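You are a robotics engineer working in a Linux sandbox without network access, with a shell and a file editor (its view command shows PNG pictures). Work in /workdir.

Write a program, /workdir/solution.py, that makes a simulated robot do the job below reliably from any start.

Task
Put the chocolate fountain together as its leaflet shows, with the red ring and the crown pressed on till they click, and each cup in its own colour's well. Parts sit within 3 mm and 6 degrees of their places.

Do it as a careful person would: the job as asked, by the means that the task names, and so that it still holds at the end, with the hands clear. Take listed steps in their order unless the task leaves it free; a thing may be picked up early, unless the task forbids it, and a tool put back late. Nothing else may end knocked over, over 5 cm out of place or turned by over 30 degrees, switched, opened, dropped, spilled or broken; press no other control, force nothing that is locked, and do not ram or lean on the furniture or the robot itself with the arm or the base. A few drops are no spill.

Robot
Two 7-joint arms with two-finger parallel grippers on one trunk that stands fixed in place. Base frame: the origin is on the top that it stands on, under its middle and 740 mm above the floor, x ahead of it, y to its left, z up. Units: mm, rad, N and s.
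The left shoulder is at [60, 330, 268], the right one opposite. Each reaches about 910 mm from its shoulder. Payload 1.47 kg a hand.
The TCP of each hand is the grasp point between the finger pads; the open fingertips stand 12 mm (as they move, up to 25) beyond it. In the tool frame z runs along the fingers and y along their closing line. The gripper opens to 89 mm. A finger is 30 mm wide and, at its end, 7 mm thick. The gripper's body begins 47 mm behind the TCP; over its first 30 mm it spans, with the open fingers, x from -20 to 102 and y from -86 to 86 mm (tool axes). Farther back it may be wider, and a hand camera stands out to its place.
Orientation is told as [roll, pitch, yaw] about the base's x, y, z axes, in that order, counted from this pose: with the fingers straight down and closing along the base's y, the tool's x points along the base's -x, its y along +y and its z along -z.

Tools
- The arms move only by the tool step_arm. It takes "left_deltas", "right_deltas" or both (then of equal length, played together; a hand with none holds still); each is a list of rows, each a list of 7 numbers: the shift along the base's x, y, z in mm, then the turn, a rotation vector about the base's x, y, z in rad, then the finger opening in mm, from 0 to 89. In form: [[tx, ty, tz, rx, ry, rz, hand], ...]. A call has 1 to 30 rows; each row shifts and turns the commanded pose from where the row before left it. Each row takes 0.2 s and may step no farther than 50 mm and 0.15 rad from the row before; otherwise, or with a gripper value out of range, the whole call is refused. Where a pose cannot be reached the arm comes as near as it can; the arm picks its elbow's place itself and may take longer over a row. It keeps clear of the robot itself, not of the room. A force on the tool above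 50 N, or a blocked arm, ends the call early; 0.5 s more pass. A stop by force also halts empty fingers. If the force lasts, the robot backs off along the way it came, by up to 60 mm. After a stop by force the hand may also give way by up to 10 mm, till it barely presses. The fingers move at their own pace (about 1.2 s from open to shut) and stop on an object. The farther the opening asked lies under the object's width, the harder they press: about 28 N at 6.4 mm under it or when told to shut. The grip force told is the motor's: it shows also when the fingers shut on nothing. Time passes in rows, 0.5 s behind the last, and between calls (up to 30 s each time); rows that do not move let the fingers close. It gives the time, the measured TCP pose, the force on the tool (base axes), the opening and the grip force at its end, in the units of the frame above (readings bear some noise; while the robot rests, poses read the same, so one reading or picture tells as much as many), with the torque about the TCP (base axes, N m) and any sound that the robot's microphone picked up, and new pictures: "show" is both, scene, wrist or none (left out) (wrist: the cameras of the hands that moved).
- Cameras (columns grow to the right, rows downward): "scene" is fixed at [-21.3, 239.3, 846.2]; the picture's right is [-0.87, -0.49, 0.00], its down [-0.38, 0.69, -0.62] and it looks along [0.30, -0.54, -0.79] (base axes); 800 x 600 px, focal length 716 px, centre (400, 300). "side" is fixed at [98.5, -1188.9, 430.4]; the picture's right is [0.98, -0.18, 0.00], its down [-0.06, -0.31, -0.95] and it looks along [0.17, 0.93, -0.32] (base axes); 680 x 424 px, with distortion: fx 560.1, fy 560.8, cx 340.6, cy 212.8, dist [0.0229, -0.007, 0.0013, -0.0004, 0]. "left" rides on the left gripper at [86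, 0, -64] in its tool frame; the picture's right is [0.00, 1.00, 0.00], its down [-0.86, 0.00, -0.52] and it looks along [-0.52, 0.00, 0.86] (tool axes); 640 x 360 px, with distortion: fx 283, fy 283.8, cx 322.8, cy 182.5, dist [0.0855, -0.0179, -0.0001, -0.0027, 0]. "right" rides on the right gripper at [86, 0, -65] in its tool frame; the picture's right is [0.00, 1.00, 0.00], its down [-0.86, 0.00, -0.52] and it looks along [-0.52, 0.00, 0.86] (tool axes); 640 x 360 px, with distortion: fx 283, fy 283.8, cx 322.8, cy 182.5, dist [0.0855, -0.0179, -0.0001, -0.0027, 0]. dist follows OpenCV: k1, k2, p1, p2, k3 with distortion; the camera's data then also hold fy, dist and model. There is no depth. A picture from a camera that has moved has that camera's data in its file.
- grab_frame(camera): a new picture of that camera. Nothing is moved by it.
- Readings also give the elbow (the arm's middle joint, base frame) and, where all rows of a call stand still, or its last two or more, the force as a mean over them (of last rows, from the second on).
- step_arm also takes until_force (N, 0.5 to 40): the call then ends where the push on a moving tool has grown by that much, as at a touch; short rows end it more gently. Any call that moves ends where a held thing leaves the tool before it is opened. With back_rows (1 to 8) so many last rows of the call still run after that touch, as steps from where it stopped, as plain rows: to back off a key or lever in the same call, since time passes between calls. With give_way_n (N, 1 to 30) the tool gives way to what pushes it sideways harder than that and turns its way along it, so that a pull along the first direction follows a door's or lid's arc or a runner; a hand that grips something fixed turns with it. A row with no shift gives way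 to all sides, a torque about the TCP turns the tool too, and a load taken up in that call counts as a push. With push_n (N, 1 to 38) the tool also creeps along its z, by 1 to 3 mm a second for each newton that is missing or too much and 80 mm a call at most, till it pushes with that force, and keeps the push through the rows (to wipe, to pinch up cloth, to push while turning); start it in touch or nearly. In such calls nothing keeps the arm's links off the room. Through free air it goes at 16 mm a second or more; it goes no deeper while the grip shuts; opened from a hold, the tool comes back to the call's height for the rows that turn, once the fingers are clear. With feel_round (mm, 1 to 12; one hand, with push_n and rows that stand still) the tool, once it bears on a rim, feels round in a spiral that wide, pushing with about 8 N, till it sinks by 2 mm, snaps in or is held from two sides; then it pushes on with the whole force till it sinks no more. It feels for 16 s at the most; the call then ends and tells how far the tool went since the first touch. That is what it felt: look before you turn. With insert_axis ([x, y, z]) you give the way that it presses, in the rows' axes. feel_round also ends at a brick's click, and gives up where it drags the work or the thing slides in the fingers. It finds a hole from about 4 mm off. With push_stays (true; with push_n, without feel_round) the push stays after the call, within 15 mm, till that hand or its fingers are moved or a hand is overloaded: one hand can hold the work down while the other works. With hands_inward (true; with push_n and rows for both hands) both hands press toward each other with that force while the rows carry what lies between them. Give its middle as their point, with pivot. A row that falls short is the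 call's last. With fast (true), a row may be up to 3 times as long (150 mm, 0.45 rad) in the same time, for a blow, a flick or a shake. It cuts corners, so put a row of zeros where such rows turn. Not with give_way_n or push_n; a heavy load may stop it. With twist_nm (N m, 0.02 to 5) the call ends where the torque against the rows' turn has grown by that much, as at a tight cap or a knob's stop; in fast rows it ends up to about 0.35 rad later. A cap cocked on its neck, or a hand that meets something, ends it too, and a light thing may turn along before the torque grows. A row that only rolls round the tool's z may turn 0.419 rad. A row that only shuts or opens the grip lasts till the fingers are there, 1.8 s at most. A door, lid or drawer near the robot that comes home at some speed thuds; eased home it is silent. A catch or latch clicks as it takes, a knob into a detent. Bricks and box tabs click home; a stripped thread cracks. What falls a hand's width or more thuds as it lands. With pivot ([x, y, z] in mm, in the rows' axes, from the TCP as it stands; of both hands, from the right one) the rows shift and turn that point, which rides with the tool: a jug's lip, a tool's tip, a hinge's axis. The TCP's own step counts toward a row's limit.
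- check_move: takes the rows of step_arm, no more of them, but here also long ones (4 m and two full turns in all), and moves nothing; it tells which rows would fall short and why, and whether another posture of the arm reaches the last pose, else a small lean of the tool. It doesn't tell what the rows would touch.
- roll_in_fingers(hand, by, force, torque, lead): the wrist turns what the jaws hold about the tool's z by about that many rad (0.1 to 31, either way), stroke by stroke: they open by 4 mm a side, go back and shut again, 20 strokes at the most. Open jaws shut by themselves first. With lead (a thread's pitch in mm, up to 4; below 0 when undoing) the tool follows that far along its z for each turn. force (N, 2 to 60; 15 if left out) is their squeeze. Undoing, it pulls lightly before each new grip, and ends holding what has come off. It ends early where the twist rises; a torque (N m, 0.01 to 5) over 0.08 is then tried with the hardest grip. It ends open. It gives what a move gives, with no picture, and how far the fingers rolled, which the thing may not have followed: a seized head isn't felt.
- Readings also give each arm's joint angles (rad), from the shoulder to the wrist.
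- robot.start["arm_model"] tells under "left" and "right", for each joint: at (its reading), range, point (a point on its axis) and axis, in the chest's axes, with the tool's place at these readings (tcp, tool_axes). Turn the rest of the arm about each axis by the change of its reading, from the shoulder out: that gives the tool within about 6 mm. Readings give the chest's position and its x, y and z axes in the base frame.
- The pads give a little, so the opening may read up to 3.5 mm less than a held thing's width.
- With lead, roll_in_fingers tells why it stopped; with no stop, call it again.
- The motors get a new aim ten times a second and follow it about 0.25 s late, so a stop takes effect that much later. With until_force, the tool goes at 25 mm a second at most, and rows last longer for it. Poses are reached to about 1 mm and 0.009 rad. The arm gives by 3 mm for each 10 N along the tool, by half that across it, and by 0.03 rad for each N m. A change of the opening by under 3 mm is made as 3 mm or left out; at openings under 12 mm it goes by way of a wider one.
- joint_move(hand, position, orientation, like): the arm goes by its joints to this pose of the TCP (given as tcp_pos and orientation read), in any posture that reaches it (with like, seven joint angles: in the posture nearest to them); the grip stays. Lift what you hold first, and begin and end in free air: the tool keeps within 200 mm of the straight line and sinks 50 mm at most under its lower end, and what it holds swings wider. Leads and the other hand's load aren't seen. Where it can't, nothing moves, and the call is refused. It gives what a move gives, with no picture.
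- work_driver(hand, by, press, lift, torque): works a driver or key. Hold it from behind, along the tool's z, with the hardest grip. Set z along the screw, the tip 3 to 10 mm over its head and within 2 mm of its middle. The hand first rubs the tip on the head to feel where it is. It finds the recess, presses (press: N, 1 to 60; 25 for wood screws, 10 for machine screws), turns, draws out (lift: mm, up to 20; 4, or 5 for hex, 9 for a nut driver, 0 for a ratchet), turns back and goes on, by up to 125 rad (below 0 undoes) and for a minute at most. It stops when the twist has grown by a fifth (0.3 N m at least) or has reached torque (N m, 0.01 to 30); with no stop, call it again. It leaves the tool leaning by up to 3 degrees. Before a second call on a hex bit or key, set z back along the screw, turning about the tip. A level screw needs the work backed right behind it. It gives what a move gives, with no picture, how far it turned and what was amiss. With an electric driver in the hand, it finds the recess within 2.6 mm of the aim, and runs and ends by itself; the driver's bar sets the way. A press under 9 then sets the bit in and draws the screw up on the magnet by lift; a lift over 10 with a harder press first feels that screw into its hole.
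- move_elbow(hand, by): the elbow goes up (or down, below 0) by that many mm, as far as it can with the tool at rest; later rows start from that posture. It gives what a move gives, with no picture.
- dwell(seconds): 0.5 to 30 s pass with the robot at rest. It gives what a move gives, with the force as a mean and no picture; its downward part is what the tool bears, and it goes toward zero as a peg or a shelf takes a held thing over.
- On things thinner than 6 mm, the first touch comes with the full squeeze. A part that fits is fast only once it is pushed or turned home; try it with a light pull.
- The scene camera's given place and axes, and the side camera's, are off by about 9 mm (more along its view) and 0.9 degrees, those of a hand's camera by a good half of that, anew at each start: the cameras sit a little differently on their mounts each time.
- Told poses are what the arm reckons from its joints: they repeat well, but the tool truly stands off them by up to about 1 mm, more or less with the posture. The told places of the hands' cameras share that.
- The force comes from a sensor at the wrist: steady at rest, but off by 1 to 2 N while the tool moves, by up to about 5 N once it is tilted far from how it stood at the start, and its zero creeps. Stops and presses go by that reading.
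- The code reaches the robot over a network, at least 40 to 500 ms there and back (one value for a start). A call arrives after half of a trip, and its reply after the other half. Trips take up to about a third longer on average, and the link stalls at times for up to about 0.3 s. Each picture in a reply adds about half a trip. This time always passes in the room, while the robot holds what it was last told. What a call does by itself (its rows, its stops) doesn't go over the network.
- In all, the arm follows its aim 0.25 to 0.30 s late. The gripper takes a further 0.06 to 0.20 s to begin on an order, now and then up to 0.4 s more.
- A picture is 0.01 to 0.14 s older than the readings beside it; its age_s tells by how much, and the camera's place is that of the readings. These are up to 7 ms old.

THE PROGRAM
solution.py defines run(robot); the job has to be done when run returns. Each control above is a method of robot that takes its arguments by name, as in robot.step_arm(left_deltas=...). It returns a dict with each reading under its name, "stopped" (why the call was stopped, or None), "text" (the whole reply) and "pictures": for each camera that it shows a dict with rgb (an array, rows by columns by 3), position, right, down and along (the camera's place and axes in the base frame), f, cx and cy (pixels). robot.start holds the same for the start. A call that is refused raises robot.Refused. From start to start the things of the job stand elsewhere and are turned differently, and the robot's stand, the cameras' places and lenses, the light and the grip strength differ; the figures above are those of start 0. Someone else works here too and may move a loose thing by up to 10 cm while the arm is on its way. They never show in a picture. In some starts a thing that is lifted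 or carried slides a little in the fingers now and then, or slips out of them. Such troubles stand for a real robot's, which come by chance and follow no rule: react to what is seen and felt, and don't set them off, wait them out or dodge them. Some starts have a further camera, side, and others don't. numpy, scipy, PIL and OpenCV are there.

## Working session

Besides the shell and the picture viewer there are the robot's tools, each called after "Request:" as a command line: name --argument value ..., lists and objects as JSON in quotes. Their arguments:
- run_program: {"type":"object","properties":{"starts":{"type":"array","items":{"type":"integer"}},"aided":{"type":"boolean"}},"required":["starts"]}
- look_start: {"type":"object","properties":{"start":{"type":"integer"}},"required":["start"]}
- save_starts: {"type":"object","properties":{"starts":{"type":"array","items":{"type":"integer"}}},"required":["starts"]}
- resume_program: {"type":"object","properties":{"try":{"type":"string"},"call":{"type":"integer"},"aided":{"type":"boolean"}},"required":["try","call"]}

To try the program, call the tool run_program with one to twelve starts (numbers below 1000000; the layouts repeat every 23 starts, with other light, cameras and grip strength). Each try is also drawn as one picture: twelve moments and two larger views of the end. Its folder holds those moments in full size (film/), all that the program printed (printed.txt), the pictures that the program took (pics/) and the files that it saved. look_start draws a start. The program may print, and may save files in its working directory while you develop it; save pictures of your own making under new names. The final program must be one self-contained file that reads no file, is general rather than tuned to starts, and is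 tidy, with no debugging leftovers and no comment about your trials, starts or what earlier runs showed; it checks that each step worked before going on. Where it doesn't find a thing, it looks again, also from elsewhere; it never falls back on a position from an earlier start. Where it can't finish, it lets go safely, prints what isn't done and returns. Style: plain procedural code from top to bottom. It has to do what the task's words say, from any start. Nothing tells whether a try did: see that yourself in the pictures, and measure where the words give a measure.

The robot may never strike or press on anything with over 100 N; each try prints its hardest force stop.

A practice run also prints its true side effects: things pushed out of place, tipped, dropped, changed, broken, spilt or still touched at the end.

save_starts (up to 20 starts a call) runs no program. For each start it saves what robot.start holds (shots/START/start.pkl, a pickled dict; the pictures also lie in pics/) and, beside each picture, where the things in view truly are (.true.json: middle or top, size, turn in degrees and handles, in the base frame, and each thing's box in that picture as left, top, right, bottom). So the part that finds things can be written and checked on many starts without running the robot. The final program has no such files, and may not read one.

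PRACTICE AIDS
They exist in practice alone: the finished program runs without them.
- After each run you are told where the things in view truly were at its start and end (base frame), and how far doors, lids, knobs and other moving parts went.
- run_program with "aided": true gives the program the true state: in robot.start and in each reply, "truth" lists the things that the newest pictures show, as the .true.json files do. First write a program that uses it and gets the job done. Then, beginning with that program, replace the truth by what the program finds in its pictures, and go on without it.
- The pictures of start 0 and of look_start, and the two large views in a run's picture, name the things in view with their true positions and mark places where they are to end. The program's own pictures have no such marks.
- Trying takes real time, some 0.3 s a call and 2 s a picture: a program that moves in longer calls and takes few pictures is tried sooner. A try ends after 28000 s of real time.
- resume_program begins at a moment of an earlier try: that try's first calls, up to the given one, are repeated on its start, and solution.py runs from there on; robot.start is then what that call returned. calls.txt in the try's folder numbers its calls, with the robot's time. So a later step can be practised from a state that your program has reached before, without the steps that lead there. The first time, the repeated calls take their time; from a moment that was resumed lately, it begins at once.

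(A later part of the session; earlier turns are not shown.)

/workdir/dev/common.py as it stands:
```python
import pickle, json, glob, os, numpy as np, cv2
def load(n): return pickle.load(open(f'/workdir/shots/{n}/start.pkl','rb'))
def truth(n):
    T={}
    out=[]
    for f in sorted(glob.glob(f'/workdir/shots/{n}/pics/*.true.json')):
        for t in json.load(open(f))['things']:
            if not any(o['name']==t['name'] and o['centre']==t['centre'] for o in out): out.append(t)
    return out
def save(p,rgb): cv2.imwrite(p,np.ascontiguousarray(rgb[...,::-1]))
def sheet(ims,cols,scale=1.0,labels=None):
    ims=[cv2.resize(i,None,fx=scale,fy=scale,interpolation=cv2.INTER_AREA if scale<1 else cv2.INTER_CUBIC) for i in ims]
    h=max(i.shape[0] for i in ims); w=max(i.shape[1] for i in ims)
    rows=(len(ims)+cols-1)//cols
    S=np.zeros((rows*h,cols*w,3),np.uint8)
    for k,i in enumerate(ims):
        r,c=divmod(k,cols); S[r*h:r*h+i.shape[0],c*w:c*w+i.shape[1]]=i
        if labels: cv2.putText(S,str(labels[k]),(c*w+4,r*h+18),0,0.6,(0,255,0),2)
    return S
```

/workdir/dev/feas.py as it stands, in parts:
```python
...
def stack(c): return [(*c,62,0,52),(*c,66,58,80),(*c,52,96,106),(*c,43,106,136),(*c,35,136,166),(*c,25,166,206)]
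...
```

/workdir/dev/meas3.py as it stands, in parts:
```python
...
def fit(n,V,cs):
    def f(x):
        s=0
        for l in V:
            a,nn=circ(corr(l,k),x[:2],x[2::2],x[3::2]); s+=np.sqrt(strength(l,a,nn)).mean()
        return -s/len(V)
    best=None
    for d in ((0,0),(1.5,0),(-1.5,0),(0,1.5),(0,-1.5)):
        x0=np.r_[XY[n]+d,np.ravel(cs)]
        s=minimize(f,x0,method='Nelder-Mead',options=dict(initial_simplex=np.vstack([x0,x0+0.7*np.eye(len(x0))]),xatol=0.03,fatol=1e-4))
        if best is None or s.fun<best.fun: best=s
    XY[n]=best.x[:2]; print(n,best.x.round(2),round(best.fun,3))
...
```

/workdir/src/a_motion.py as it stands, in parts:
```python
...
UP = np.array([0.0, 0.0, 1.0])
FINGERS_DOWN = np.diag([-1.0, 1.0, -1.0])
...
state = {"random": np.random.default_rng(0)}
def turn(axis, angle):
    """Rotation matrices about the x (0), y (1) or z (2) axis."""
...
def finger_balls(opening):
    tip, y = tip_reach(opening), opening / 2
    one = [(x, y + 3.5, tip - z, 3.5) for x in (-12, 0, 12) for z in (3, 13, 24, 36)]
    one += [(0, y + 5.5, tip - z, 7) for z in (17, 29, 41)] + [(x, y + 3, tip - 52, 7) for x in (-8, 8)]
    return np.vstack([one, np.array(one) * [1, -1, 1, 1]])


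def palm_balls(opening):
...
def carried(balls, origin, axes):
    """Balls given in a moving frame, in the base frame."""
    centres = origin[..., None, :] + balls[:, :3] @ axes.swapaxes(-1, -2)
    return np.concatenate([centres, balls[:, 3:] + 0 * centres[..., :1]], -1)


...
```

View /tmp/a.png

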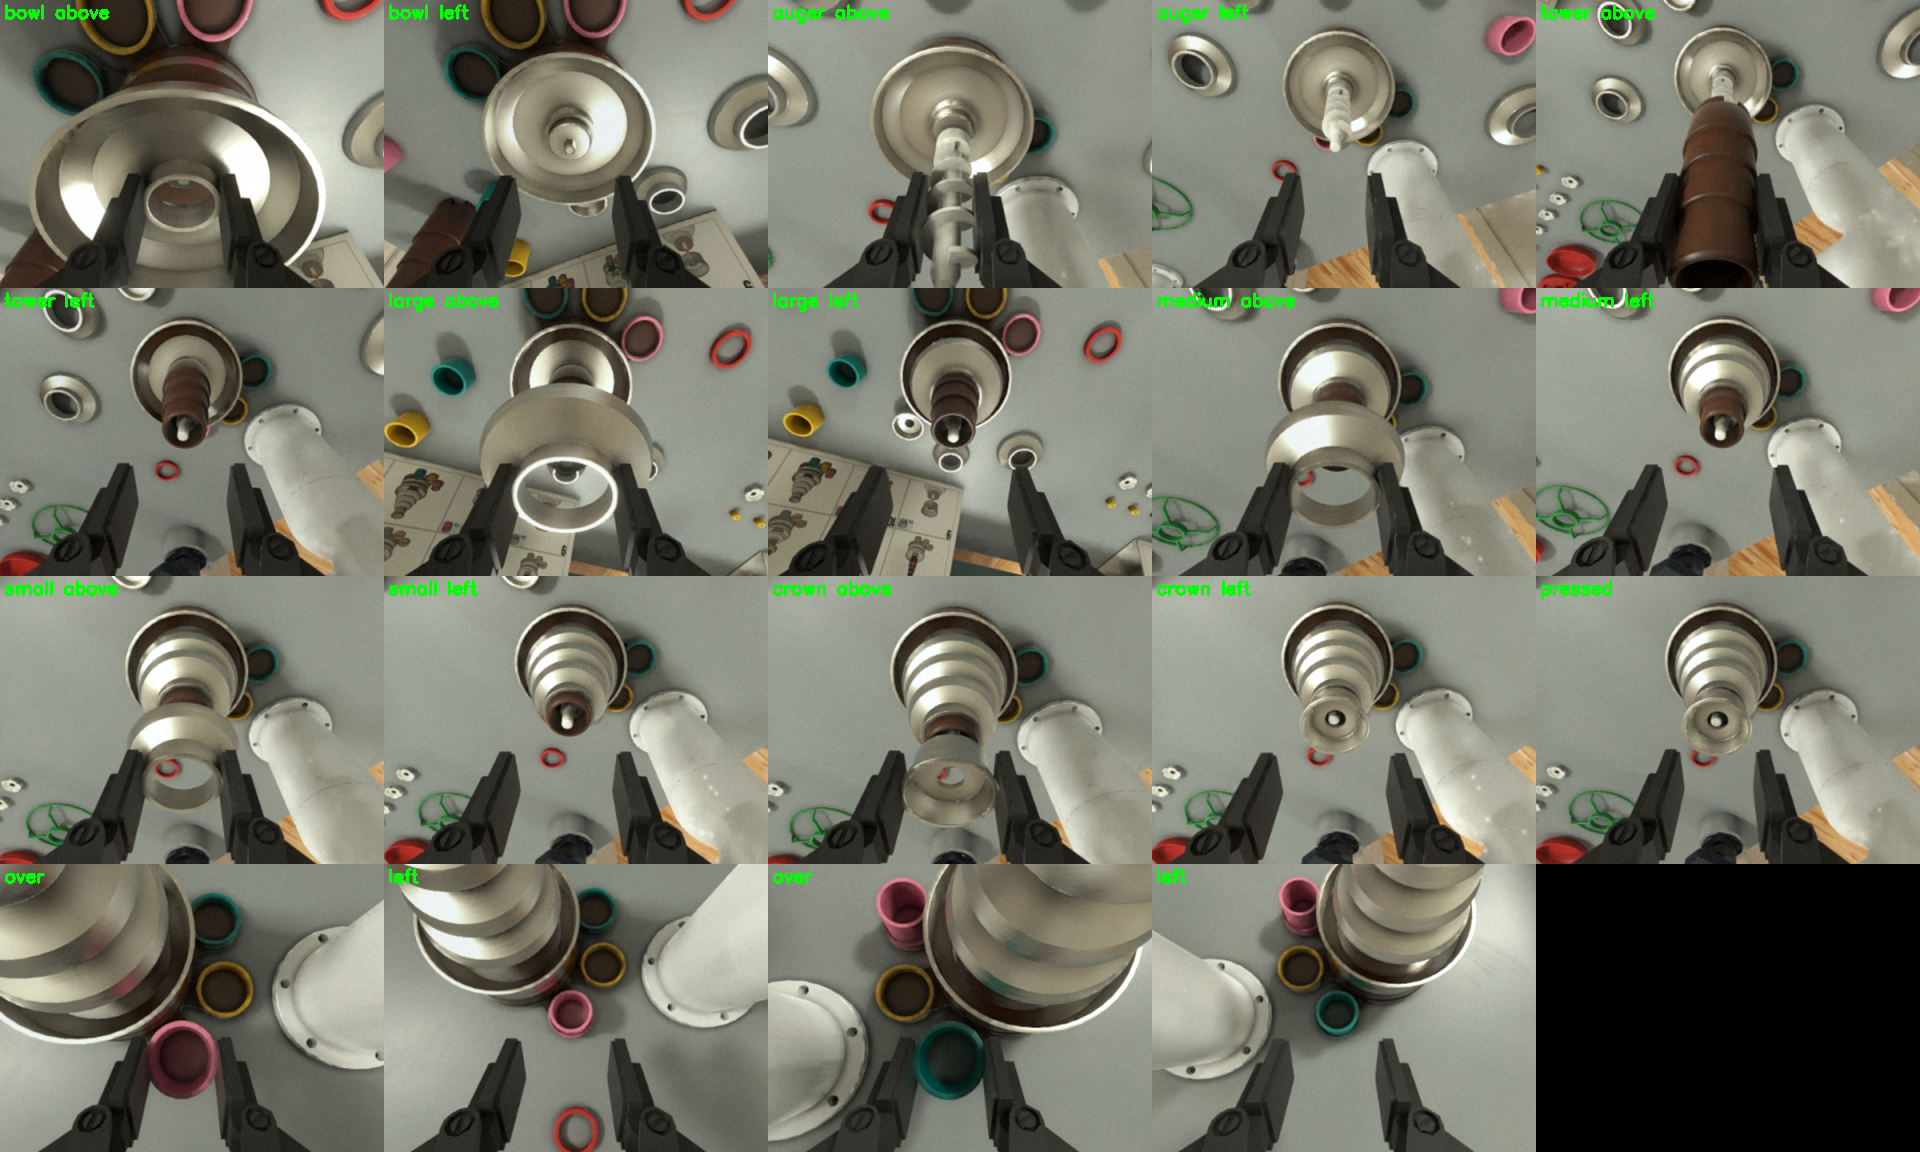

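```bash
cd /workdir && cat > src/b_vision.py <<'E'
from a_motion import *  # DEV

# ---------------------------------------------------------------- the parts' shapes

# Sections (radius, height) of the turned parts; each begins with the inner and outer edge of its upper rim.
SECTION = {
    "base": [(0, 75.5), (17, 75.5), (17, 50), (58, 50), (62, 0), (0, 0)],
    "well": [(20.3, 19), (24.3, 19), (24.3, 0), (0, 0), (0, 10), (20.3, 10)],
    "bowl": [(63, 28), (66, 28), (63.5, 13), (51, 0), (17.3, 0), (17.3, 16), (21, 16), (21, 3.75), (49, 3.75),
             (60.5, 14.25)],
    "ring": [(17, 9.7), (22, 9.7), (22, 0), (17, 0)],
    "auger": [(0, 122), (4.2, 121), (4.2, 102), (5.5, 102), (5.5, 14), (11.5, 14), (11.5, 0), (0, 0)],
    "tower": [(14.3, 136), (17.3, 135), (17.3, 112), (20.3, 112), (20.3, 83), (23.3, 83), (23.3, 53), (26.3, 53),
              (26.3, 0), (14.3, 0)],
    "large tier": [(23.75, 27), (27.3, 27), (27.3, 18), (48, 9.25), (52, 0), (23.75, 0)],
    "medium tier": [(21, 27), (24.3, 27), (24.3, 18), (39, 9.25), (43, 0), (21, 0)],
    "small tier": [(17.75, 27), (21.5, 27), (21.5, 18), (31, 9.25), (35, 0), (17.75, 0)],
    "crown": [(21.75, 24), (25, 24), (21, 12), (21, 0), (7.5, 0), (7.5, 12.75), (17, 12.75)],
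    "cup": [(16.75, 34), (20.2, 34), (20, 0), (0, 0), (0, 3), (16.75, 3)],
}
WELL_RADIUS, WELL_ANGLES = 94, np.radians([-40, 0, 40])
FLIGHT_RADIUS, FLIGHT_PITCH = 13, 18.5
E
cat > /tmp/v3.py <<'E'
import sys; sys.path.insert(0,'/workdir/dev')
from common import *
L=pickle.load(open(f'/workdir/runs/010_start100/log.pkl','rb'))
L2=pickle.load(open(f'/workdir/runs/013_start100/log.pkl','rb'))
ims=[L[i]['rgb'][0:360,160:480] for i in range(52,58)]+[L2[i]['rgb'][0:360,160:480] for i in (11,12)]
save('/tmp/a.png',sheet(ims,4,1.5))
E
python3 /tmp/v3.py; sed -n 1,25p dev/meas.py
```

```text
from common import *; from kin import *; from explib import ori
from scipy.optimize import least_squares
from scipy.ndimage import map_coordinates
from scipy.spatial.transform import Rotation as Rot
LOG=pickle.load(open('../runs/010_start100/log.pkl','rb'))+pickle.load(open('../runs/009_start100/log.pkl','rb'))
XY={'base':(264,-317),'bowl':(191,-45),'auger':(395,-586),'tower':(317,-531),'large':(64,-532),'medium':(366,-158),'small':(416,-273),'cup':(201,-528),'cup2':(420,-509),'cup3':(318,-458),'ring':(231,-170),'crown':(373,-360)}
def corr(pic,k):
    A=np.stack([pic['right'],pic['down'],pic['along']],1); B=A@Rot.from_rotvec(k[3:6]/200).as_matrix()
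    return dict(pic,position=pic['position']+A@k[:3],right=B[:,0],down=B[:,1],along=B[:,2])
for l in LOG:
    g=cv2.GaussianBlur(np.log(l['rgb'].astype('f4')+20),(0,0),0.7)
    l['gx']=cv2.Sobel(g,-1,1,0)/8; l['gy']=cv2.Sobel(g,-1,0,1)/8
def strength(l,uv,n):
    sh=uv.shape[:-1]; m=uv.reshape(1,-1,2).astype('f4') if uv[...,0].size<30000 else uv.reshape(sh[0],-1,2).astype('f4')
    gx=cv2.remap(l['gx'],m,None,cv2.INTER_CUBIC).reshape(*sh,3); gy=cv2.remap(l['gy'],m,None,cv2.INTER_CUBIC).reshape(*sh,3)
    return np.linalg.norm(gx*n[...,:1]+gy*n[...,1:],axis=-1)
th=np.linspace(0,2*np.pi,48,endpoint=False)
def circ(c,xy,r,z):
    r=np.asarray(r,float)[...,None]; z=np.asarray(z,float)[...,None]
    f=lambda t:project(c,np.stack([xy[0]+r*np.cos(t),xy[1]+r*np.sin(t),z+0*r*t],-1))[0]
    a=f(th); d=f(th+.01)-a; n=d[...,::-1]*[1,-1]; return a,n/np.linalg.norm(n,axis=-1,keepdims=True)
C={'cup':[(20,34),(17,34)],'cup2':[(20,34),(17,34)],'cup3':[(20,34),(17,34)],'small':[(22,27),(19,27)],'medium':[(25,27),(22,27)],'large':[(28,27),(25,27)],'bowl':[(66,28)],'tower':[(18,136)],'crown':[(25,24)],'base':[(14.5,77)]}
def centres(k,XY,span):
    obs=[]
    for i,l in enumerate(LOG):
```

View /tmp/a.png

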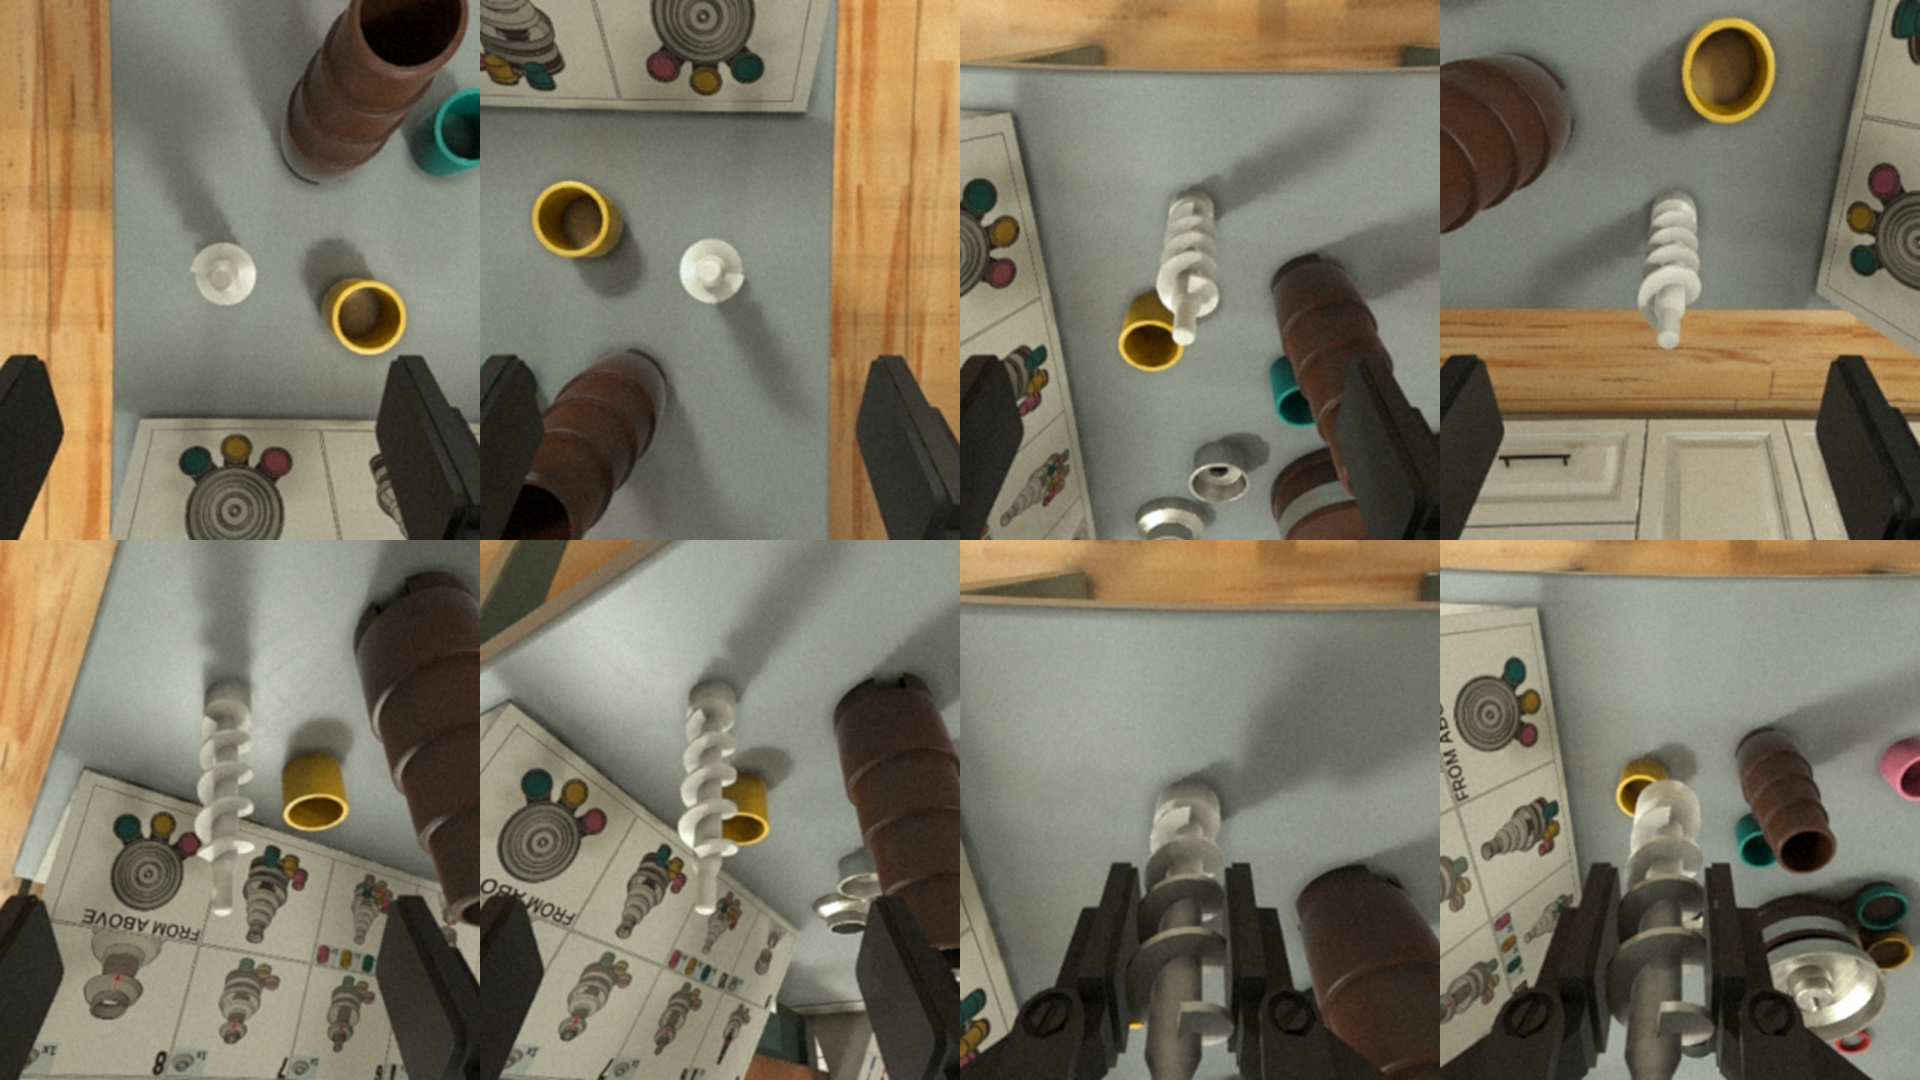

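```bash
cd /workdir && cat > src/b_vision.py <<'E'
from a_motion import *  # DEV

# ---------------------------------------------------------------- the parts' shapes

# Sections (radius, height) of the turned parts; each begins with the inner and outer edge of its upper rim.
SECTION = {
    "base": [(0, 75.5), (17, 75.5), (17, 50), (58, 50), (62, 0), (0, 0)],
    "well": [(20.3, 19), (24.3, 19), (24.3, 0), (0, 0), (0, 10), (20.3, 10)],
    "bowl": [(63, 28), (66, 28), (63.5, 13), (51, 0), (17.3, 0), (17.3, 16), (21, 16), (21, 3.75), (49, 3.75),
             (60.5, 14.25)],
    "ring": [(17, 9.7), (22, 9.7), (22, 0), (17, 0)],
    "auger": [(0, 122), (4.2, 121), (4.2, 102), (5.5, 102), (5.5, 14), (11.5, 14), (11.5, 0), (0, 0)],
    "tower": [(14.3, 136), (17.3, 135), (17.3, 112), (20.3, 112), (20.3, 83), (23.3, 83), (23.3, 53), (26.3, 53),
              (26.3, 0), (14.3, 0)],
    "large tier": [(23.75, 27), (27.3, 27), (27.3, 18), (48, 9.25), (52, 0), (23.75, 0)],
    "medium tier": [(21, 27), (24.3, 27), (24.3, 18), (39, 9.25), (43, 0), (21, 0)],
    "small tier": [(17.75, 27), (21.5, 27), (21.5, 18), (31, 9.25), (35, 0), (17.75, 0)],
    "crown": [(21.75, 24), (25, 24), (21, 12), (21, 0), (7.5, 0), (7.5, 12.75), (17, 12.75)],
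    "cup": [(16.75, 34), (20.2, 34), (20, 0), (0, 0), (0, 3), (16.75, 3)],
}
WELL_RADIUS, WELL_ANGLES = 94, np.radians([-40, 0, 40])
FLIGHT = dict(radius=13, rise=18.5 / (2 * np.pi), low=20, high=98, thickness=3)


def heading(angle):
    return np.stack([np.cos(angle), np.sin(angle), 0 * np.asarray(angle)], -1)


def pieces_of(name, spin):
    """The turned pieces of a thing: their shapes and where they stand."""
    wells = [("well", WELL_RADIUS * heading(spin + a)) for a in WELL_ANGLES] if name == "base" else []
    return [(shape_of(name), np.zeros(3))] + wells


def shape_of(name):
    return "cup" if name.endswith("cup") else name


def inside(shape, points, spin):
    radius, height = np.hypot(points[..., 0], points[..., 1]), points[..., 2]
    drawn = cv2.fillPoly(np.zeros((600, 300), np.uint8), [np.int32(4 * np.array(SECTION[shape]) + [0, 8])], 1)
    solid = drawn[np.int32(4 * height + 8).clip(0, 599), np.int32(4 * radius).clip(0, 299)] > 0
    if shape == "auger":
        wound = height - FLIGHT["rise"] * (np.arctan2(points[..., 1], points[..., 0]) - spin)
        solid |= ((radius < FLIGHT["radius"]) & (height > FLIGHT["low"]) & (height < FLIGHT["high"])
                  & (wound % (2 * np.pi * abs(FLIGHT["rise"])) < FLIGHT["thickness"]))
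    return solid


def outline(name, spin, eye):
    """The edges of an upright thing that are seen from the eye: points, tangents, and their shift with its spin."""
    edges = []
    for shape, at in pieces_of(name, spin):
        section = np.array(SECTION[shape], float)
        towards = eye - at
        for (r, z), (r2, z2) in zip(section, np.roll(section, -1, 0)):
            angle = np.linspace(0, 2 * np.pi, int(9 * np.sqrt(r)), endpoint=False)
            edges.append((at + r * heading(angle) + z * UP, heading(angle + np.pi / 2), np.cross(UP, at)))
            if z - z2 < 8:
                continue
            grazing = (r + (r2 - r) * (towards[2] - z) / (z2 - z)) / (np.hypot(*towards[:2]) + 1e-6)
            for side in (1, -1) if abs(grazing) < 1 else ():
                out = heading(np.arctan2(towards[1], towards[0]) + side * np.arccos(grazing))
                line = np.linspace(r * out + z * UP, r2 * out + z2 * UP, int((z - z2) / 4) + 2)
                edges.append((at + line[1:-1], line[1] - line[0], np.cross(UP, at)))
    if name == "auger":
        height = np.arange(FLIGHT["low"], FLIGHT["high"] - FLIGHT["thickness"], 0.6)
        angle = spin + height / FLIGHT["rise"]
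        for lift in (0, FLIGHT["thickness"]):
            edges.append((FLIGHT["radius"] * heading(angle) + (height[:, None] + lift) * UP,
                          heading(angle + np.pi / 2) + FLIGHT["rise"] / FLIGHT["radius"] * UP, -FLIGHT["rise"] * UP))
    points, tangents, drift = (np.vstack([edge[k] + 0 * edge[0] for edge in edges]) for k in range(3))
    rays = (eye - points) / np.linalg.norm(eye - points, axis=1, keepdims=True)
    seen = np.ones(len(points), bool)
    for shape, at in pieces_of(name, spin):
        along = points[:, None] - at + rays[:, None] * np.arange(1.5, 120, 1.5)[:, None]
        seen &= ~inside(shape, along * [1.02, 1.02, 1], spin).any(1)
    return points[seen], tangents[seen], drift[seen]


# ---------------------------------------------------------------- pictures

def edge_field(colours):
    """Edge strength and direction at each pixel, as a vector at twice the angle of the gradient."""
    gx, gy = cv2.Sobel(colours, -1, 1, 0) / 8, cv2.Sobel(colours, -1, 0, 1) / 8
    xx, yy, xy = (gx * gx).sum(-1), (gy * gy).sum(-1), (gx * gy).sum(-1)
    return np.dstack([xx - yy, 2 * xy]) / (xx + yy + 0.02 ** 2)[..., None] ** 0.75


def make_view(picture, tcp, axes, opening):
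    colours = cv2.GaussianBlur(np.log(picture["rgb"].astype(np.float32) + 12), (0, 0), 0.7)
    hand = carried(np.vstack([finger_balls(opening), palm_balls(opening)[:16]]), tcp, axes)
    return dict(lens=[picture["f"], picture.get("fy", picture["f"]), picture["cx"], picture["cy"]],
                dist=np.array(picture.get("dist", np.zeros(5)), float), eye=np.array(picture["position"], float),
                axes=np.array([picture[k] for k in ("right", "down", "along")], float).T,
                colours=colours, edges=edge_field(colours), hand=hand)


def camera_pose(view, mount=None):
    """The camera's place and axes, corrected for how it sits on its mount."""
    mount = state["mount"] if mount is None else mount
    return view["eye"] + view["axes"] @ mount[:3], view["axes"] @ Rotation.from_rotvec(mount[3:]).as_matrix()


def project(view, points, mount=None):
    eye, axes = camera_pose(view, mount)
    local = (points - eye) @ axes
    x, y = np.moveaxis((local[..., :2] / np.maximum(local[..., 2:], 1)).clip(-1.4, 1.4), -1, 0)
    (k1, k2, p1, p2, k3), (fx, fy, cx, cy), r = view["dist"], view["lens"], x * x + y * y
    k = 1 + r * (k1 + r * (k2 + r * k3))
    return np.stack([cx + fx * (x * k + 2 * p1 * x * y + p2 * (r + 2 * x * x)),
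                     cy + fy * (y * k + p1 * (r + 2 * y * y) + 2 * p2 * x * y)], -1)


def sample(image, pixels):
    return cv2.remap(image, np.atleast_2d(pixels[..., 0]).astype(np.float32),
                     np.atleast_2d(pixels[..., 1]).astype(np.float32), cv2.INTER_LINEAR)


def open_area(view):
    """1 where the picture is not covered by the hand."""
    eye, axes = camera_pose(view)
    area = np.zeros(view["edges"].shape[:2], np.float32)
    area[2:-2, 2:-2] = 1
    depth = (view["hand"][:, :3] - eye) @ axes[:, 2]
    pixels = project(view, view["hand"][:, :3])
    radii = view["lens"][0] * view["hand"][:, 3] / np.maximum(depth, 30)
    for group in np.split(np.arange(len(pixels)), [17, 34, 42]):
        rims = pixels[group, None] + radii[group, None, None] * heading(np.arange(12) * np.pi / 6)[:, :2]
        cv2.fillConvexPoly(area, cv2.convexHull(np.int32(rims.reshape(-1, 2))), 0)
    return area


def posed(place, change):
    """A place (origin, axes, spin) shifted along and tilted about its own axes, and spun."""
    origin, axes, spin = place
    return origin + axes @ change[:3], axes @ turn(0, change[3]) @ turn(1, change[4]), spin + change[5]


def expected_edges(view, name, place):
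    """Where a thing's edges should show, their directions, and how they move with its place."""
    origin, axes, spin = place
    points, tangents, drift = outline(name, spin, (camera_pose(view)[0] - origin) @ axes)
    pixels = project(view, origin + points @ axes.T)
    shifts = [tangents, *np.eye(3), np.cross([1, 0, 0], points), np.cross([0, 1, 0], points), drift]
    moves = np.array([project(view, origin + (points + 1e-3 * s) @ axes.T) - pixels for s in shifts]) / 1e-3
    angle = 2 * np.arctan2(moves[0, :, 1], moves[0, :, 0])
    seen = sample(open_area(view), pixels)[0] > 0.9
    return pixels[seen], -heading(angle[seen])[:, :2].astype(np.float32), moves[1:, seen]


def edge_support(view, expected, changes):
    """For each change of place and each edge point, how strongly the picture shows that edge."""
    pixels, directions, moves = expected
    field = sample(view["edges"], np.float32(pixels) + np.tensordot(np.float32(changes), np.float32(moves), 1))
    return field[..., 0] * directions[:, 0] + field[..., 1] * directions[:, 1]


def fit(views, name, place, span):
    """Fits a thing's edges to the pictures, within the span of shifts, tilts and spin.

    Returns its place and the share of its edges that show there."""
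    random, span = state["random"], np.array(span, float)
    for scale, count in ((1, 20 * 6 ** np.count_nonzero(span)), (0.1, 100)):
        terms = [(view, expected_edges(view, name, place)) for view in views]
        terms = [(view, expected) for view, expected in terms if len(expected[0]) > 15]
        if not terms:
            return place, 0
        changes = random.uniform(-scale, scale, (int(np.clip(count, 100, 12000)), 6)) * span
        for spread in scale * 0.12 * 0.5 ** np.arange(6):
            best = changes[np.argsort(-sum(edge_support(*term, changes).sum(1) for term in terms))[:12]]
            changes = np.vstack([best, np.repeat(best, 25, 0) + random.normal(0, spread, (300, 6)) * span])
        place = posed(place, best[0])
    return place, np.mean(np.hstack([np.tanh(edge_support(*term, best[:1])[0] / 0.15) for term in terms]))
E
cat > dev/vis.py <<'E'
import sys; sys.path[:0]=['/workdir/dev','/workdir/src']
from common import *
import b_vision as V
from b_vision import *
def view_of(l):
    s=l['state']; A=Rotation.from_euler('xyz',s['right_orientation']).as_matrix()@FINGERS_DOWN
    v=make_view(l,np.array(s['right_tcp_pos'],float),A,s['right_gripper_width']); v['rgb']=l['rgb']; v['tag']=l.get('tag'); v['truth']=l.get('truth'); v['tcp']=np.array(s['right_tcp_pos'],float); v['tool']=A
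    return v
def logs(run): return pickle.load(open(glob.glob(f'/workdir/runs/{run}/log.pkl')[0],'rb'))
def draw(v,items,zoom=3,size=None):
    im=cv2.resize(v['rgb'],None,fx=zoom,fy=zoom,interpolation=cv2.INTER_CUBIC); allp=[]
    m=cv2.resize(open_area(v),None,fx=zoom,fy=zoom)<0.5; im[m]=im[m]//2+np.uint8([0,0,60])
    for name,place in items:
        px=expected_edges(v,name,place)[0]; allp.append(px)
        for p in px: cv2.circle(im,tuple(np.int32((p+0.5)*zoom)),1,(0,255,0),-1)
    if size:
        p=np.vstack(allp)
        if len(p)==0: return np.zeros((size,size,3),np.uint8)
        c=((p.max(0)+p.min(0))/2+.5)*zoom; h=int((p.max(0)-p.min(0)).max()*zoom*0.6)+10
        im=cv2.resize(cv2.getRectSubPix(im,(2*h,2*h),tuple(map(float,c))),(size,size),interpolation=cv2.INTER_AREA)
    return im
def flat(x,y,z=0,spin=0): return (np.array([x,y,z],float),np.eye(3),spin)
E
cat > /tmp/t1.py <<'E'
import sys; sys.path.insert(0,'/workdir/dev')
from vis import *
import time
k,XY=pickle.load(open('/workdir/dev/cal100c.pkl','rb')); state['mount']=np.r_[k[:3],k[3:6]/200]
L=logs('010_start100'); print(L[0].keys())
ims=[]
for tag,name in (('base','base'),('bowl','bowl'),('ring','ring'),('auger','auger'),('tower','tower'),('large','large tier'),('medium','medium tier'),('small','small tier'),('crown','crown'),('cup','cup')):
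    vs=[view_of(l) for l in L if l['tag']==tag]
    t=time.time()
    pl,q=fit(vs,name,flat(*XY[tag],0,np.pi),[5,5,0,0,0,{'base':0.1,'auger':np.pi}.get(name,0)])
    print(name,pl[0].round(2),round(pl[2],2),XY[tag].round(2),round(q,2),round(time.time()-t,2))
    for v in vs:
        p1,q1=fit([v],name,pl,[5,5,0,0,0,0]); print('    ',(p1[0]-pl[0])[:2].round(1),round(q1,2),end='')
    print()
    ims+=[draw(vs[2],[(name,pl)],size=380),draw(vs[-1],[(name,pl)],size=380)]
save('/tmp/a.png',sheet(ims,5))
E
python3 /tmp/t1.py
```

```text
dict_keys(['position', 'right', 'down', 'along', 'f', 'cx', 'cy', 'fy', 'dist', 'model', 'age_s', 'rgb', 'tag', 'cam', 'state', 'truth'])
base [ 261.34 -317.63    0.  ] 3.11 [ 261.45 -317.72] 0.91 0.46
     [0.4 0.1] 0.92     [-0.8  0.2] 0.94     [-0.3  0.2] 0.92     [ 0.4 -0. ] 0.92     [ 0.8 -0.3] 0.83     [-0.2 -0.6] 0.9
bowl [190.18 -44.98   0.  ] 3.14 [190.19 -45.  ] 0.88 0.13
     [0.5 0.1] 0.91     [-0.5 -0.1] 0.91     [0.1 0.1] 0.85     [-0.  0.] 0.91     [-0.  -0.2] 0.87     [-0.3  0.4] 0.86
ring [ 230.08 -170.47    0.  ] 3.14 [ 231. -170.] 0.99 0.05
     [ 0.3 -0.1] 1.0     [-0.4 -0.1] 0.99     [-0.4 -0.3] 0.99     [0.3 0.4] 0.99     [-0.2  0.3] 0.99     [0.4 0. ] 0.98
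auger [ 394.53 -587.35    0.  ] 3.18 [ 395. -586.] 0.59 0.13
     [ 0.  -0.1] 0.69     [-0.6  0.2] 0.82     [0.1 0.3] 0.5     [0.3 0.4] 0.71     [-1.8 -1.3] 0.44     [-0.9 -1.4] 0.58
tower [ 316.64 -532.28    0.  ] 3.14 [ 316.66 -532.13] 0.84 0.08
     [-0.   0.4] 0.98     [-0.2 -0.2] 0.98     [0.1 0.4] 0.88     [0.  0.1] 0.86     [-0.4 -0.3] 0.8     [ 0.  -0.4] 0.73
large tier [  62.99 -533.07    0.  ] 3.14 [  62.79 -533.1 ] 0.85 0.05
     [0.5 0.2] 0.78     [-0.1 -0.1] 0.89     [0.1 0.1] 0.85     [-0.2 -0. ] 0.85
medium tier [ 365.98 -158.29    0.  ] 3.14 [ 365.99 -158.25] 0.9 0.07
     [0.3 0.1] 0.9     [-0.5  0.2] 0.94     [-0.1  0. ] 0.89     [-0.   0.1] 0.91     [ 0. -0.] 0.91     [ 0.1 -0.5] 0.84
small tier [ 415.63 -274.18    0.  ] 3.14 [ 415.53 -274.01] 0.86 0.06
     [-0.3  0.5] 0.89     [-0.4 -0.4] 0.89     [0.2 0.1] 0.85     [0.2 0.2] 0.9     [0.2 0.1] 0.86     [ 0.1 -0.3] 0.86
crown [ 373.11 -360.87    0.  ] 3.14 [ 373.23 -360.83] 0.88 0.06
     [-0.  0.] 0.96     [ 0.2 -0.3] 0.94     [0.1 0.2] 0.86     [-0.2  0.2] 0.88     [-0.4 -0. ] 0.85     [ 0.1 -0.2] 0.83
cup [ 200.6  -528.47    0.  ] 3.14 [ 200.7  -528.59] 0.95 0.04
     [0.6 0.2] 1.0     [-0.5 -0.5] 1.0     [0.1 0.6] 0.93     [-0.1  0.1] 0.9     [-0.  -0.3] 0.97     [ 0.  -0.1] 0.97
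```

View /tmp/a.png

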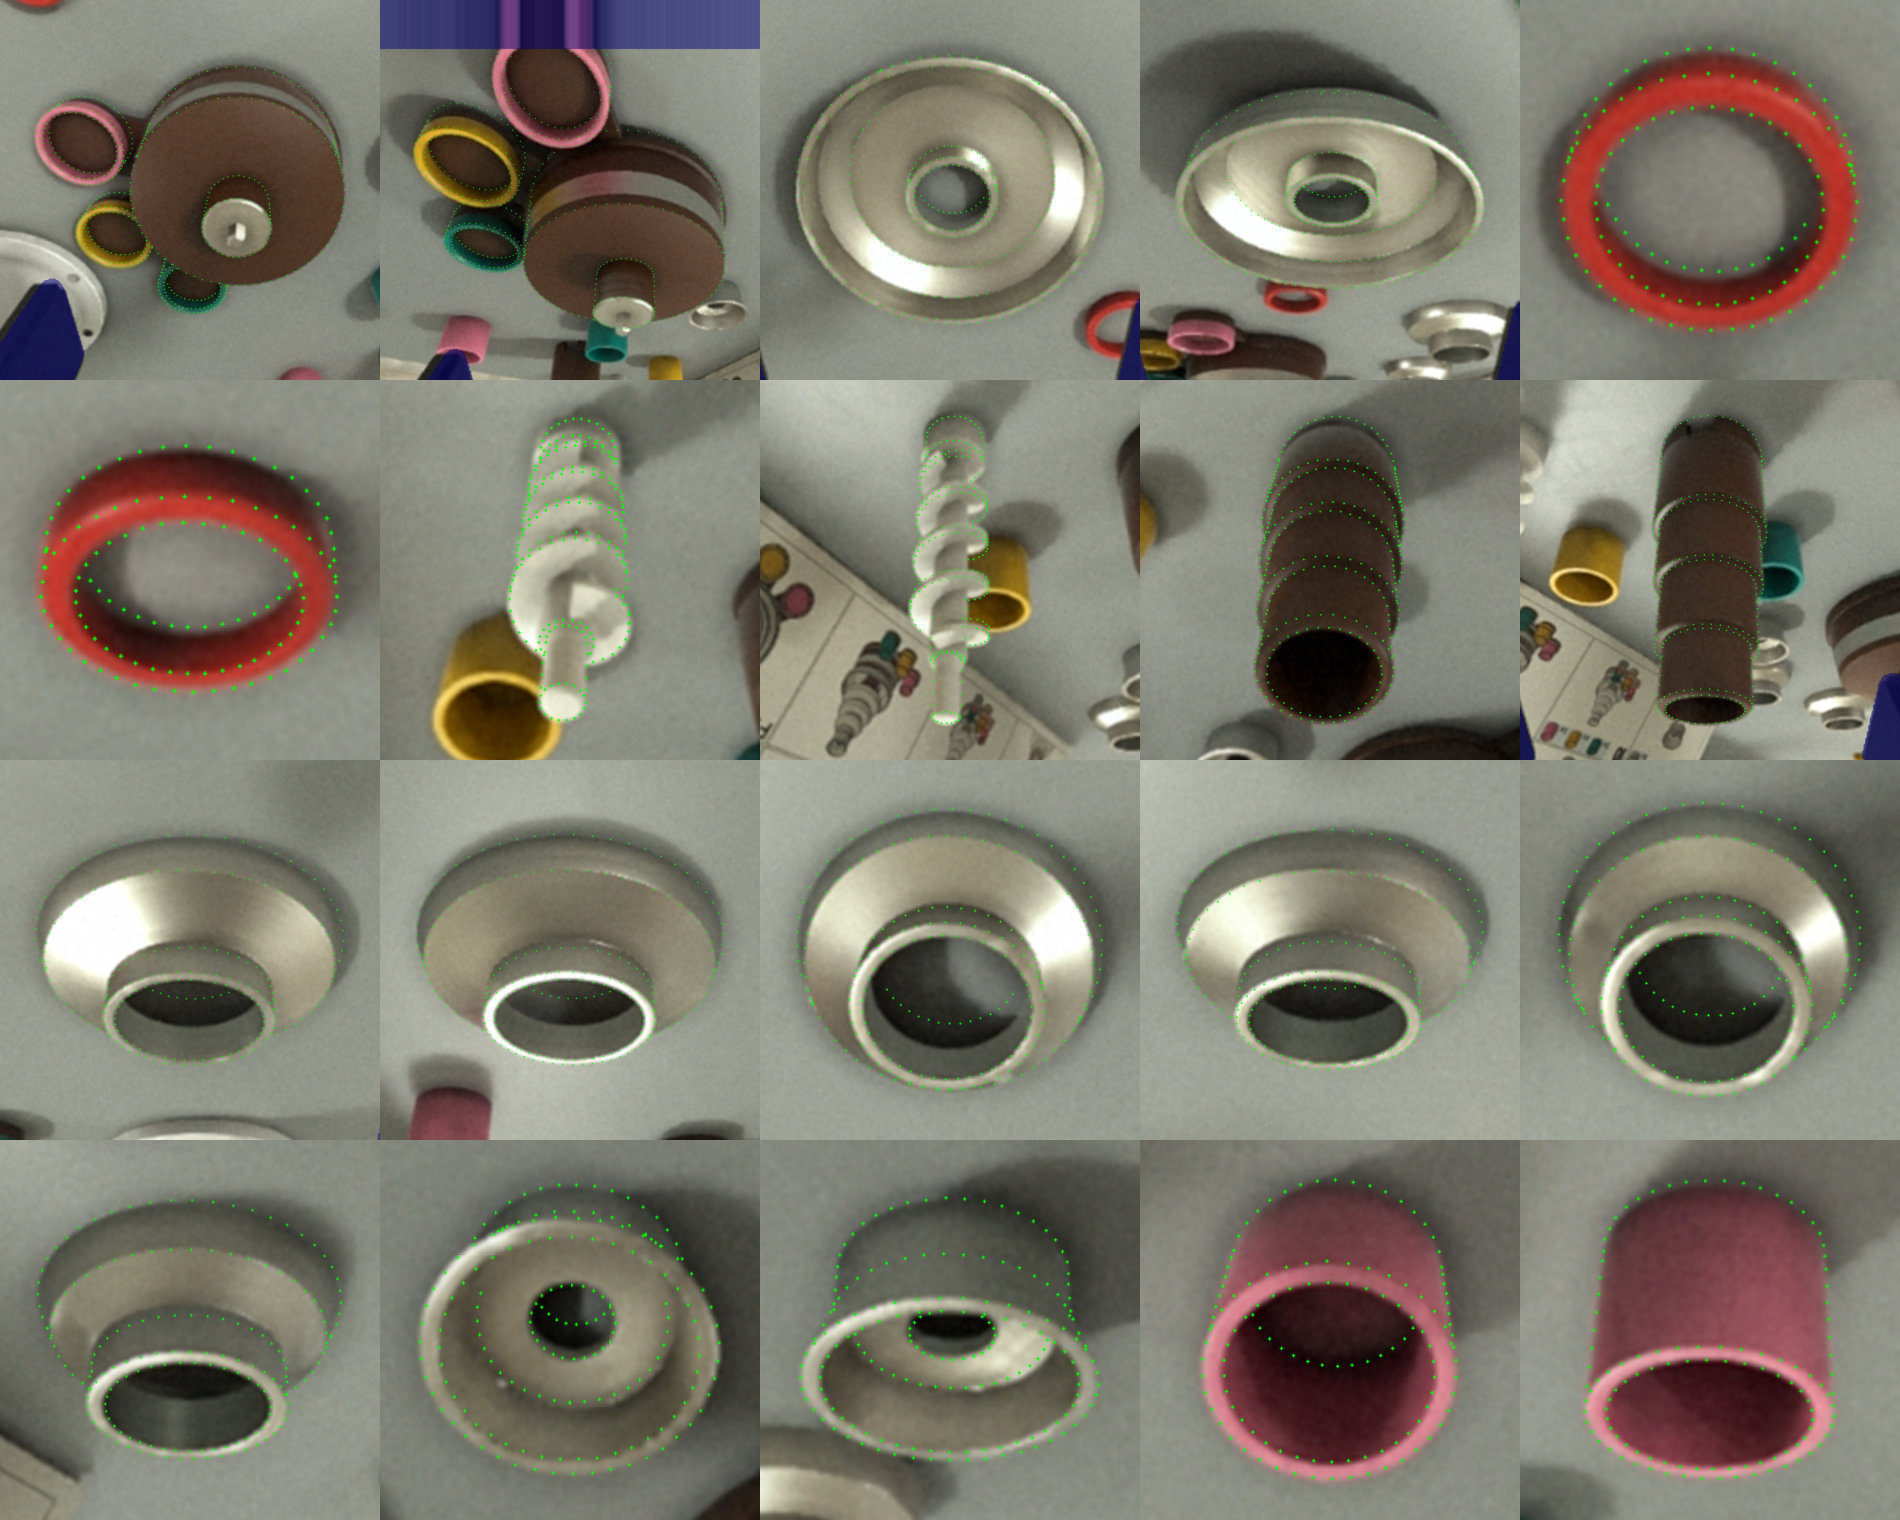

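```bash
cd /workdir && sed -i 's/(52, 0), (23.75, 0)\]/(51.5, 0), (23.75, 11)]/; s/(43, 0), (21, 0)\]/(42.5, 0), (21, 11)]/; s/(35, 0), (17.75, 0)\]/(34, 0), (17.75, 11)]/' src/b_vision.py && cat > /tmp/t2.py <<'E'
import sys; sys.path.insert(0,'/workdir/dev')
from vis import *
k,XY=pickle.load(open('/workdir/dev/cal100c.pkl','rb')); state['mount']=np.r_[k[:3],k[3:6]/200]
L=logs('010_start100')
for tag,name in (('base','base'),('bowl','bowl'),('ring','ring'),('auger','auger'),('tower','tower'),('large','large tier'),('medium','medium tier'),('small','small tier'),('crown','crown'),('cup','cup')):
    vs=[view_of(l) for l in L if l['tag']==tag]
    pl,q=fit(vs,name,flat(*XY[tag],0,np.pi),[5,5,0,0,0,{'base':0.1,'auger':np.pi}.get(name,0)])
    pls=[fit([v],name,pl,[1,1,0,0,0,0])[0] for v in vs]
    for shape,at in pieces_of(name,pl[2]):
      print(shape,end=': ')
      for r,z in SECTION[shape]:
        if r==0: continue
        dr,dz=np.meshgrid(np.arange(-2,2.01,.125),np.arange(-3,3.01,.125)); S=0;n=0
        for v,p in zip(vs,pls):
            P,T,_=outline(name,p[2],camera_pose(v)[0]-p[0]); Q=P-at
            m=(abs(np.hypot(Q[:,0],Q[:,1])-r)<1e-3)&(abs(Q[:,2]-z)<1e-3)
            if not m.any(): continue
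            P,T,Q=P[m],T[m],Q[m]*[1,1,0]/r
            X=p[0]+P+dr.reshape(-1,1,1)*Q+dz.reshape(-1,1,1)*UP
            a=project(v,X); d=project(v,X+1e-3*T)-a; ang=2*np.arctan2(d[...,1],d[...,0]); f=sample(v['edges'],a)
            S=S-(f[...,0]*np.cos(ang)+f[...,1]*np.sin(ang)).sum(1); n+=m.sum()
        if n==0: print((r,z),'-',end=' | '); continue
        i=np.argmax(S); print((r,z),'->',(round(float(r+dr.flat[i]),2),round(float(z+dz.flat[i]),2)),'%.2f/%.2f'%(S[len(S)//2]/n,S[i]/n),end=' | ')
      print()
    if name=='auger':
        from scipy.optimize import minimize
        def f(x):
            FLIGHT.update(radius=x[0],rise=x[1]/2/np.pi,thickness=x[2]); s=0
            for v in vs:
                p=(pl[0]+[x[4],x[5],0],pl[1],x[3]-60/FLIGHT['rise']); e=expected_edges(v,name,p); s+=edge_support(v,e,np.zeros((1,6))).mean()
            return -s/6
        for pitch in (18,19,20,21):
            x0=np.array([13,pitch,3,pl[2]+60/(18.5/2/np.pi),0,0]); r=minimize(f,x0,method='Nelder-Mead',options=dict(initial_simplex=np.vstack([x0,x0+0.4*np.eye(6)]),maxfev=200)); print('   helix',r.x.round(2),r.fun)
E
python3 /tmp/t2.py
```

```text
base: (17, 75.5) -> (17.0, 74.88) 0.62/0.64 | (17, 50) -> (17.0, 50.38) 0.44/0.45 | (58, 50) -> (58.0, 49.75) 0.44/0.44 | (62, 0) -> (63.12, 1.62) 0.35/0.39 | 
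well: (20.3, 19) -> (20.43, 18.62) 0.66/0.66 | (24.3, 19) -> (24.43, 19.25) 0.50/0.50 | (24.3, 0) -> (22.3, 3.0) 0.19/0.33 | (20.3, 10) -> (20.05, 11.25) 0.46/0.49 | 
well: (20.3, 19) -> (20.43, 18.75) 0.64/0.65 | (24.3, 19) -> (24.18, 19.75) 0.55/0.57 | (24.3, 0) -> (22.3, 0.5) 0.28/0.34 | (20.3, 10) -> (20.68, 10.0) 0.46/0.47 | 
well: (20.3, 19) -> (20.43, 19.38) 0.57/0.58 | (24.3, 19) -> (23.93, 19.38) 0.46/0.48 | (24.3, 0) -> (23.68, 0.88) 0.25/0.26 | (20.3, 10) -> (20.18, 11.38) 0.43/0.45 | 
bowl: (63, 28) -> (62.88, 27.88) 0.44/0.44 | (66, 28) -> (65.88, 28.25) 0.43/0.43 | (63.5, 13) -> (63.5, 11.5) 0.29/0.35 | (51, 0) -> (53.0, -0.62) 0.07/0.54 | (17.3, 0) -> (15.3, -0.62) 0.13/0.23 | (17.3, 16) -> (17.18, 15.88) 0.68/0.68 | (21, 16) -> (19.0, 13.62) 0.35/0.42 | (21, 3.75) -> (21.25, 4.25) 0.38/0.38 | (49, 3.75) -> (48.88, 4.0) 0.31/0.31 | (60.5, 14.25) -> (61.38, 13.5) 0.49/0.50 | 
ring: (17, 9.7) -> (17.25, 9.45) 0.49/0.49 | (22, 9.7) -> (21.88, 8.57) 0.43/0.47 | (22, 0) -> (21.5, 0.25) 0.47/0.52 | (17, 0) -> (17.25, 1.38) 0.42/0.57 | 
auger: (4.2, 121) -> (3.95, 121.88) 0.22/0.31 | (4.2, 102) -> (5.95, 101.88) 0.04/0.12 | (5.5, 102) -> (6.0, 101.88) 0.11/0.14 | (5.5, 14) -> (5.25, 13.38) 0.29/0.29 | (11.5, 14) -> (13.38, 14.5) 0.10/0.25 | (11.5, 0) -> (13.12, 1.38) 0.14/0.26 | 
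   helix [13.16 19.79  1.75 23.7   0.    0.03] -0.2497120052576065
   helix [ 1.313e+01  1.974e+01  2.000e+00  2.372e+01 -2.000e-02 -0.000e+00] -0.2486470341682434
   helix [13.13 19.96  2.23 23.79  0.03  0.14] -0.24919123947620392
   helix [13.14 19.76  2.34 23.88  0.06  0.07] -0.24707989394664764
tower: (14.3, 136) -> (14.3, 136.38) 0.71/0.75 | (17.3, 135) -> (15.3, 137.12) 0.40/0.50 | (17.3, 112) -> (17.43, 110.62) 0.19/0.32 | (20.3, 112) -> (20.3, 110.38) 0.36/0.40 | (20.3, 83) -> (20.55, 82.62) 0.31/0.34 | (23.3, 83) -> (23.18, 82.75) 0.43/0.44 | (23.3, 53) -> (23.55, 52.38) 0.29/0.33 | (26.3, 53) -> (26.18, 52.12) 0.43/0.44 | (26.3, 0) -> (26.05, -0.12) 0.45/0.45 | (14.3, 0) - | 
large tier: (23.75, 27) -> (23.88, 27.0) 0.58/0.58 | (27.3, 27) -> (25.3, 25.25) 0.30/0.37 | (27.3, 18) -> (27.43, 15.75) 0.22/0.35 | (48, 9.25) -> (48.0, 9.25) 0.42/0.42 | (51.5, 0) -> (50.88, -1.38) 0.30/0.41 | (23.75, 11) -> (23.38, 12.88) 0.23/0.69 | 
medium tier: (21, 27) -> (20.88, 27.0) 0.68/0.69 | (24.3, 27) -> (22.3, 25.12) 0.42/0.42 | (24.3, 18) -> (24.43, 15.38) 0.25/0.43 | (39, 9.25) -> (39.12, 9.12) 0.39/0.39 | (42.5, 0) -> (41.62, -3.0) 0.29/0.34 | (21, 11) -> (21.12, 12.38) 0.35/0.69 | 
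small tier: (17.75, 27) -> (17.88, 27.12) 0.70/0.71 | (21.5, 27) -> (21.25, 27.12) 0.47/0.49 | (21.5, 18) -> (21.38, 15.38) 0.23/0.40 | (31, 9.25) -> (31.12, 9.0) 0.32/0.33 | (34, 0) -> (34.75, 0.38) 0.23/0.28 | (17.75, 11) -> (18.0, 12.75) 0.20/0.63 | 
crown: (21.75, 24) -> (21.88, 24.12) 0.45/0.45 | (25, 24) -> (24.88, 24.0) 0.52/0.53 | (21, 12) -> (20.88, 12.25) 0.21/0.22 | (21, 0) -> (20.88, 0.25) 0.33/0.34 | (7.5, 0) -> (9.5, 3.0) -0.02/0.30 | (7.5, 12.75) -> (7.62, 12.0) 0.71/0.75 | (17, 12.75) -> (18.0, 12.5) 0.28/0.31 | 
cup: (16.75, 34) -> (16.75, 33.88) 0.70/0.70 | (20.2, 34) -> (20.07, 34.0) 0.43/0.43 | (20, 0) -> (20.12, 1.12) 0.31/0.32 | (16.75, 3) -> (16.12, 5.88) 0.09/0.23 | 
```

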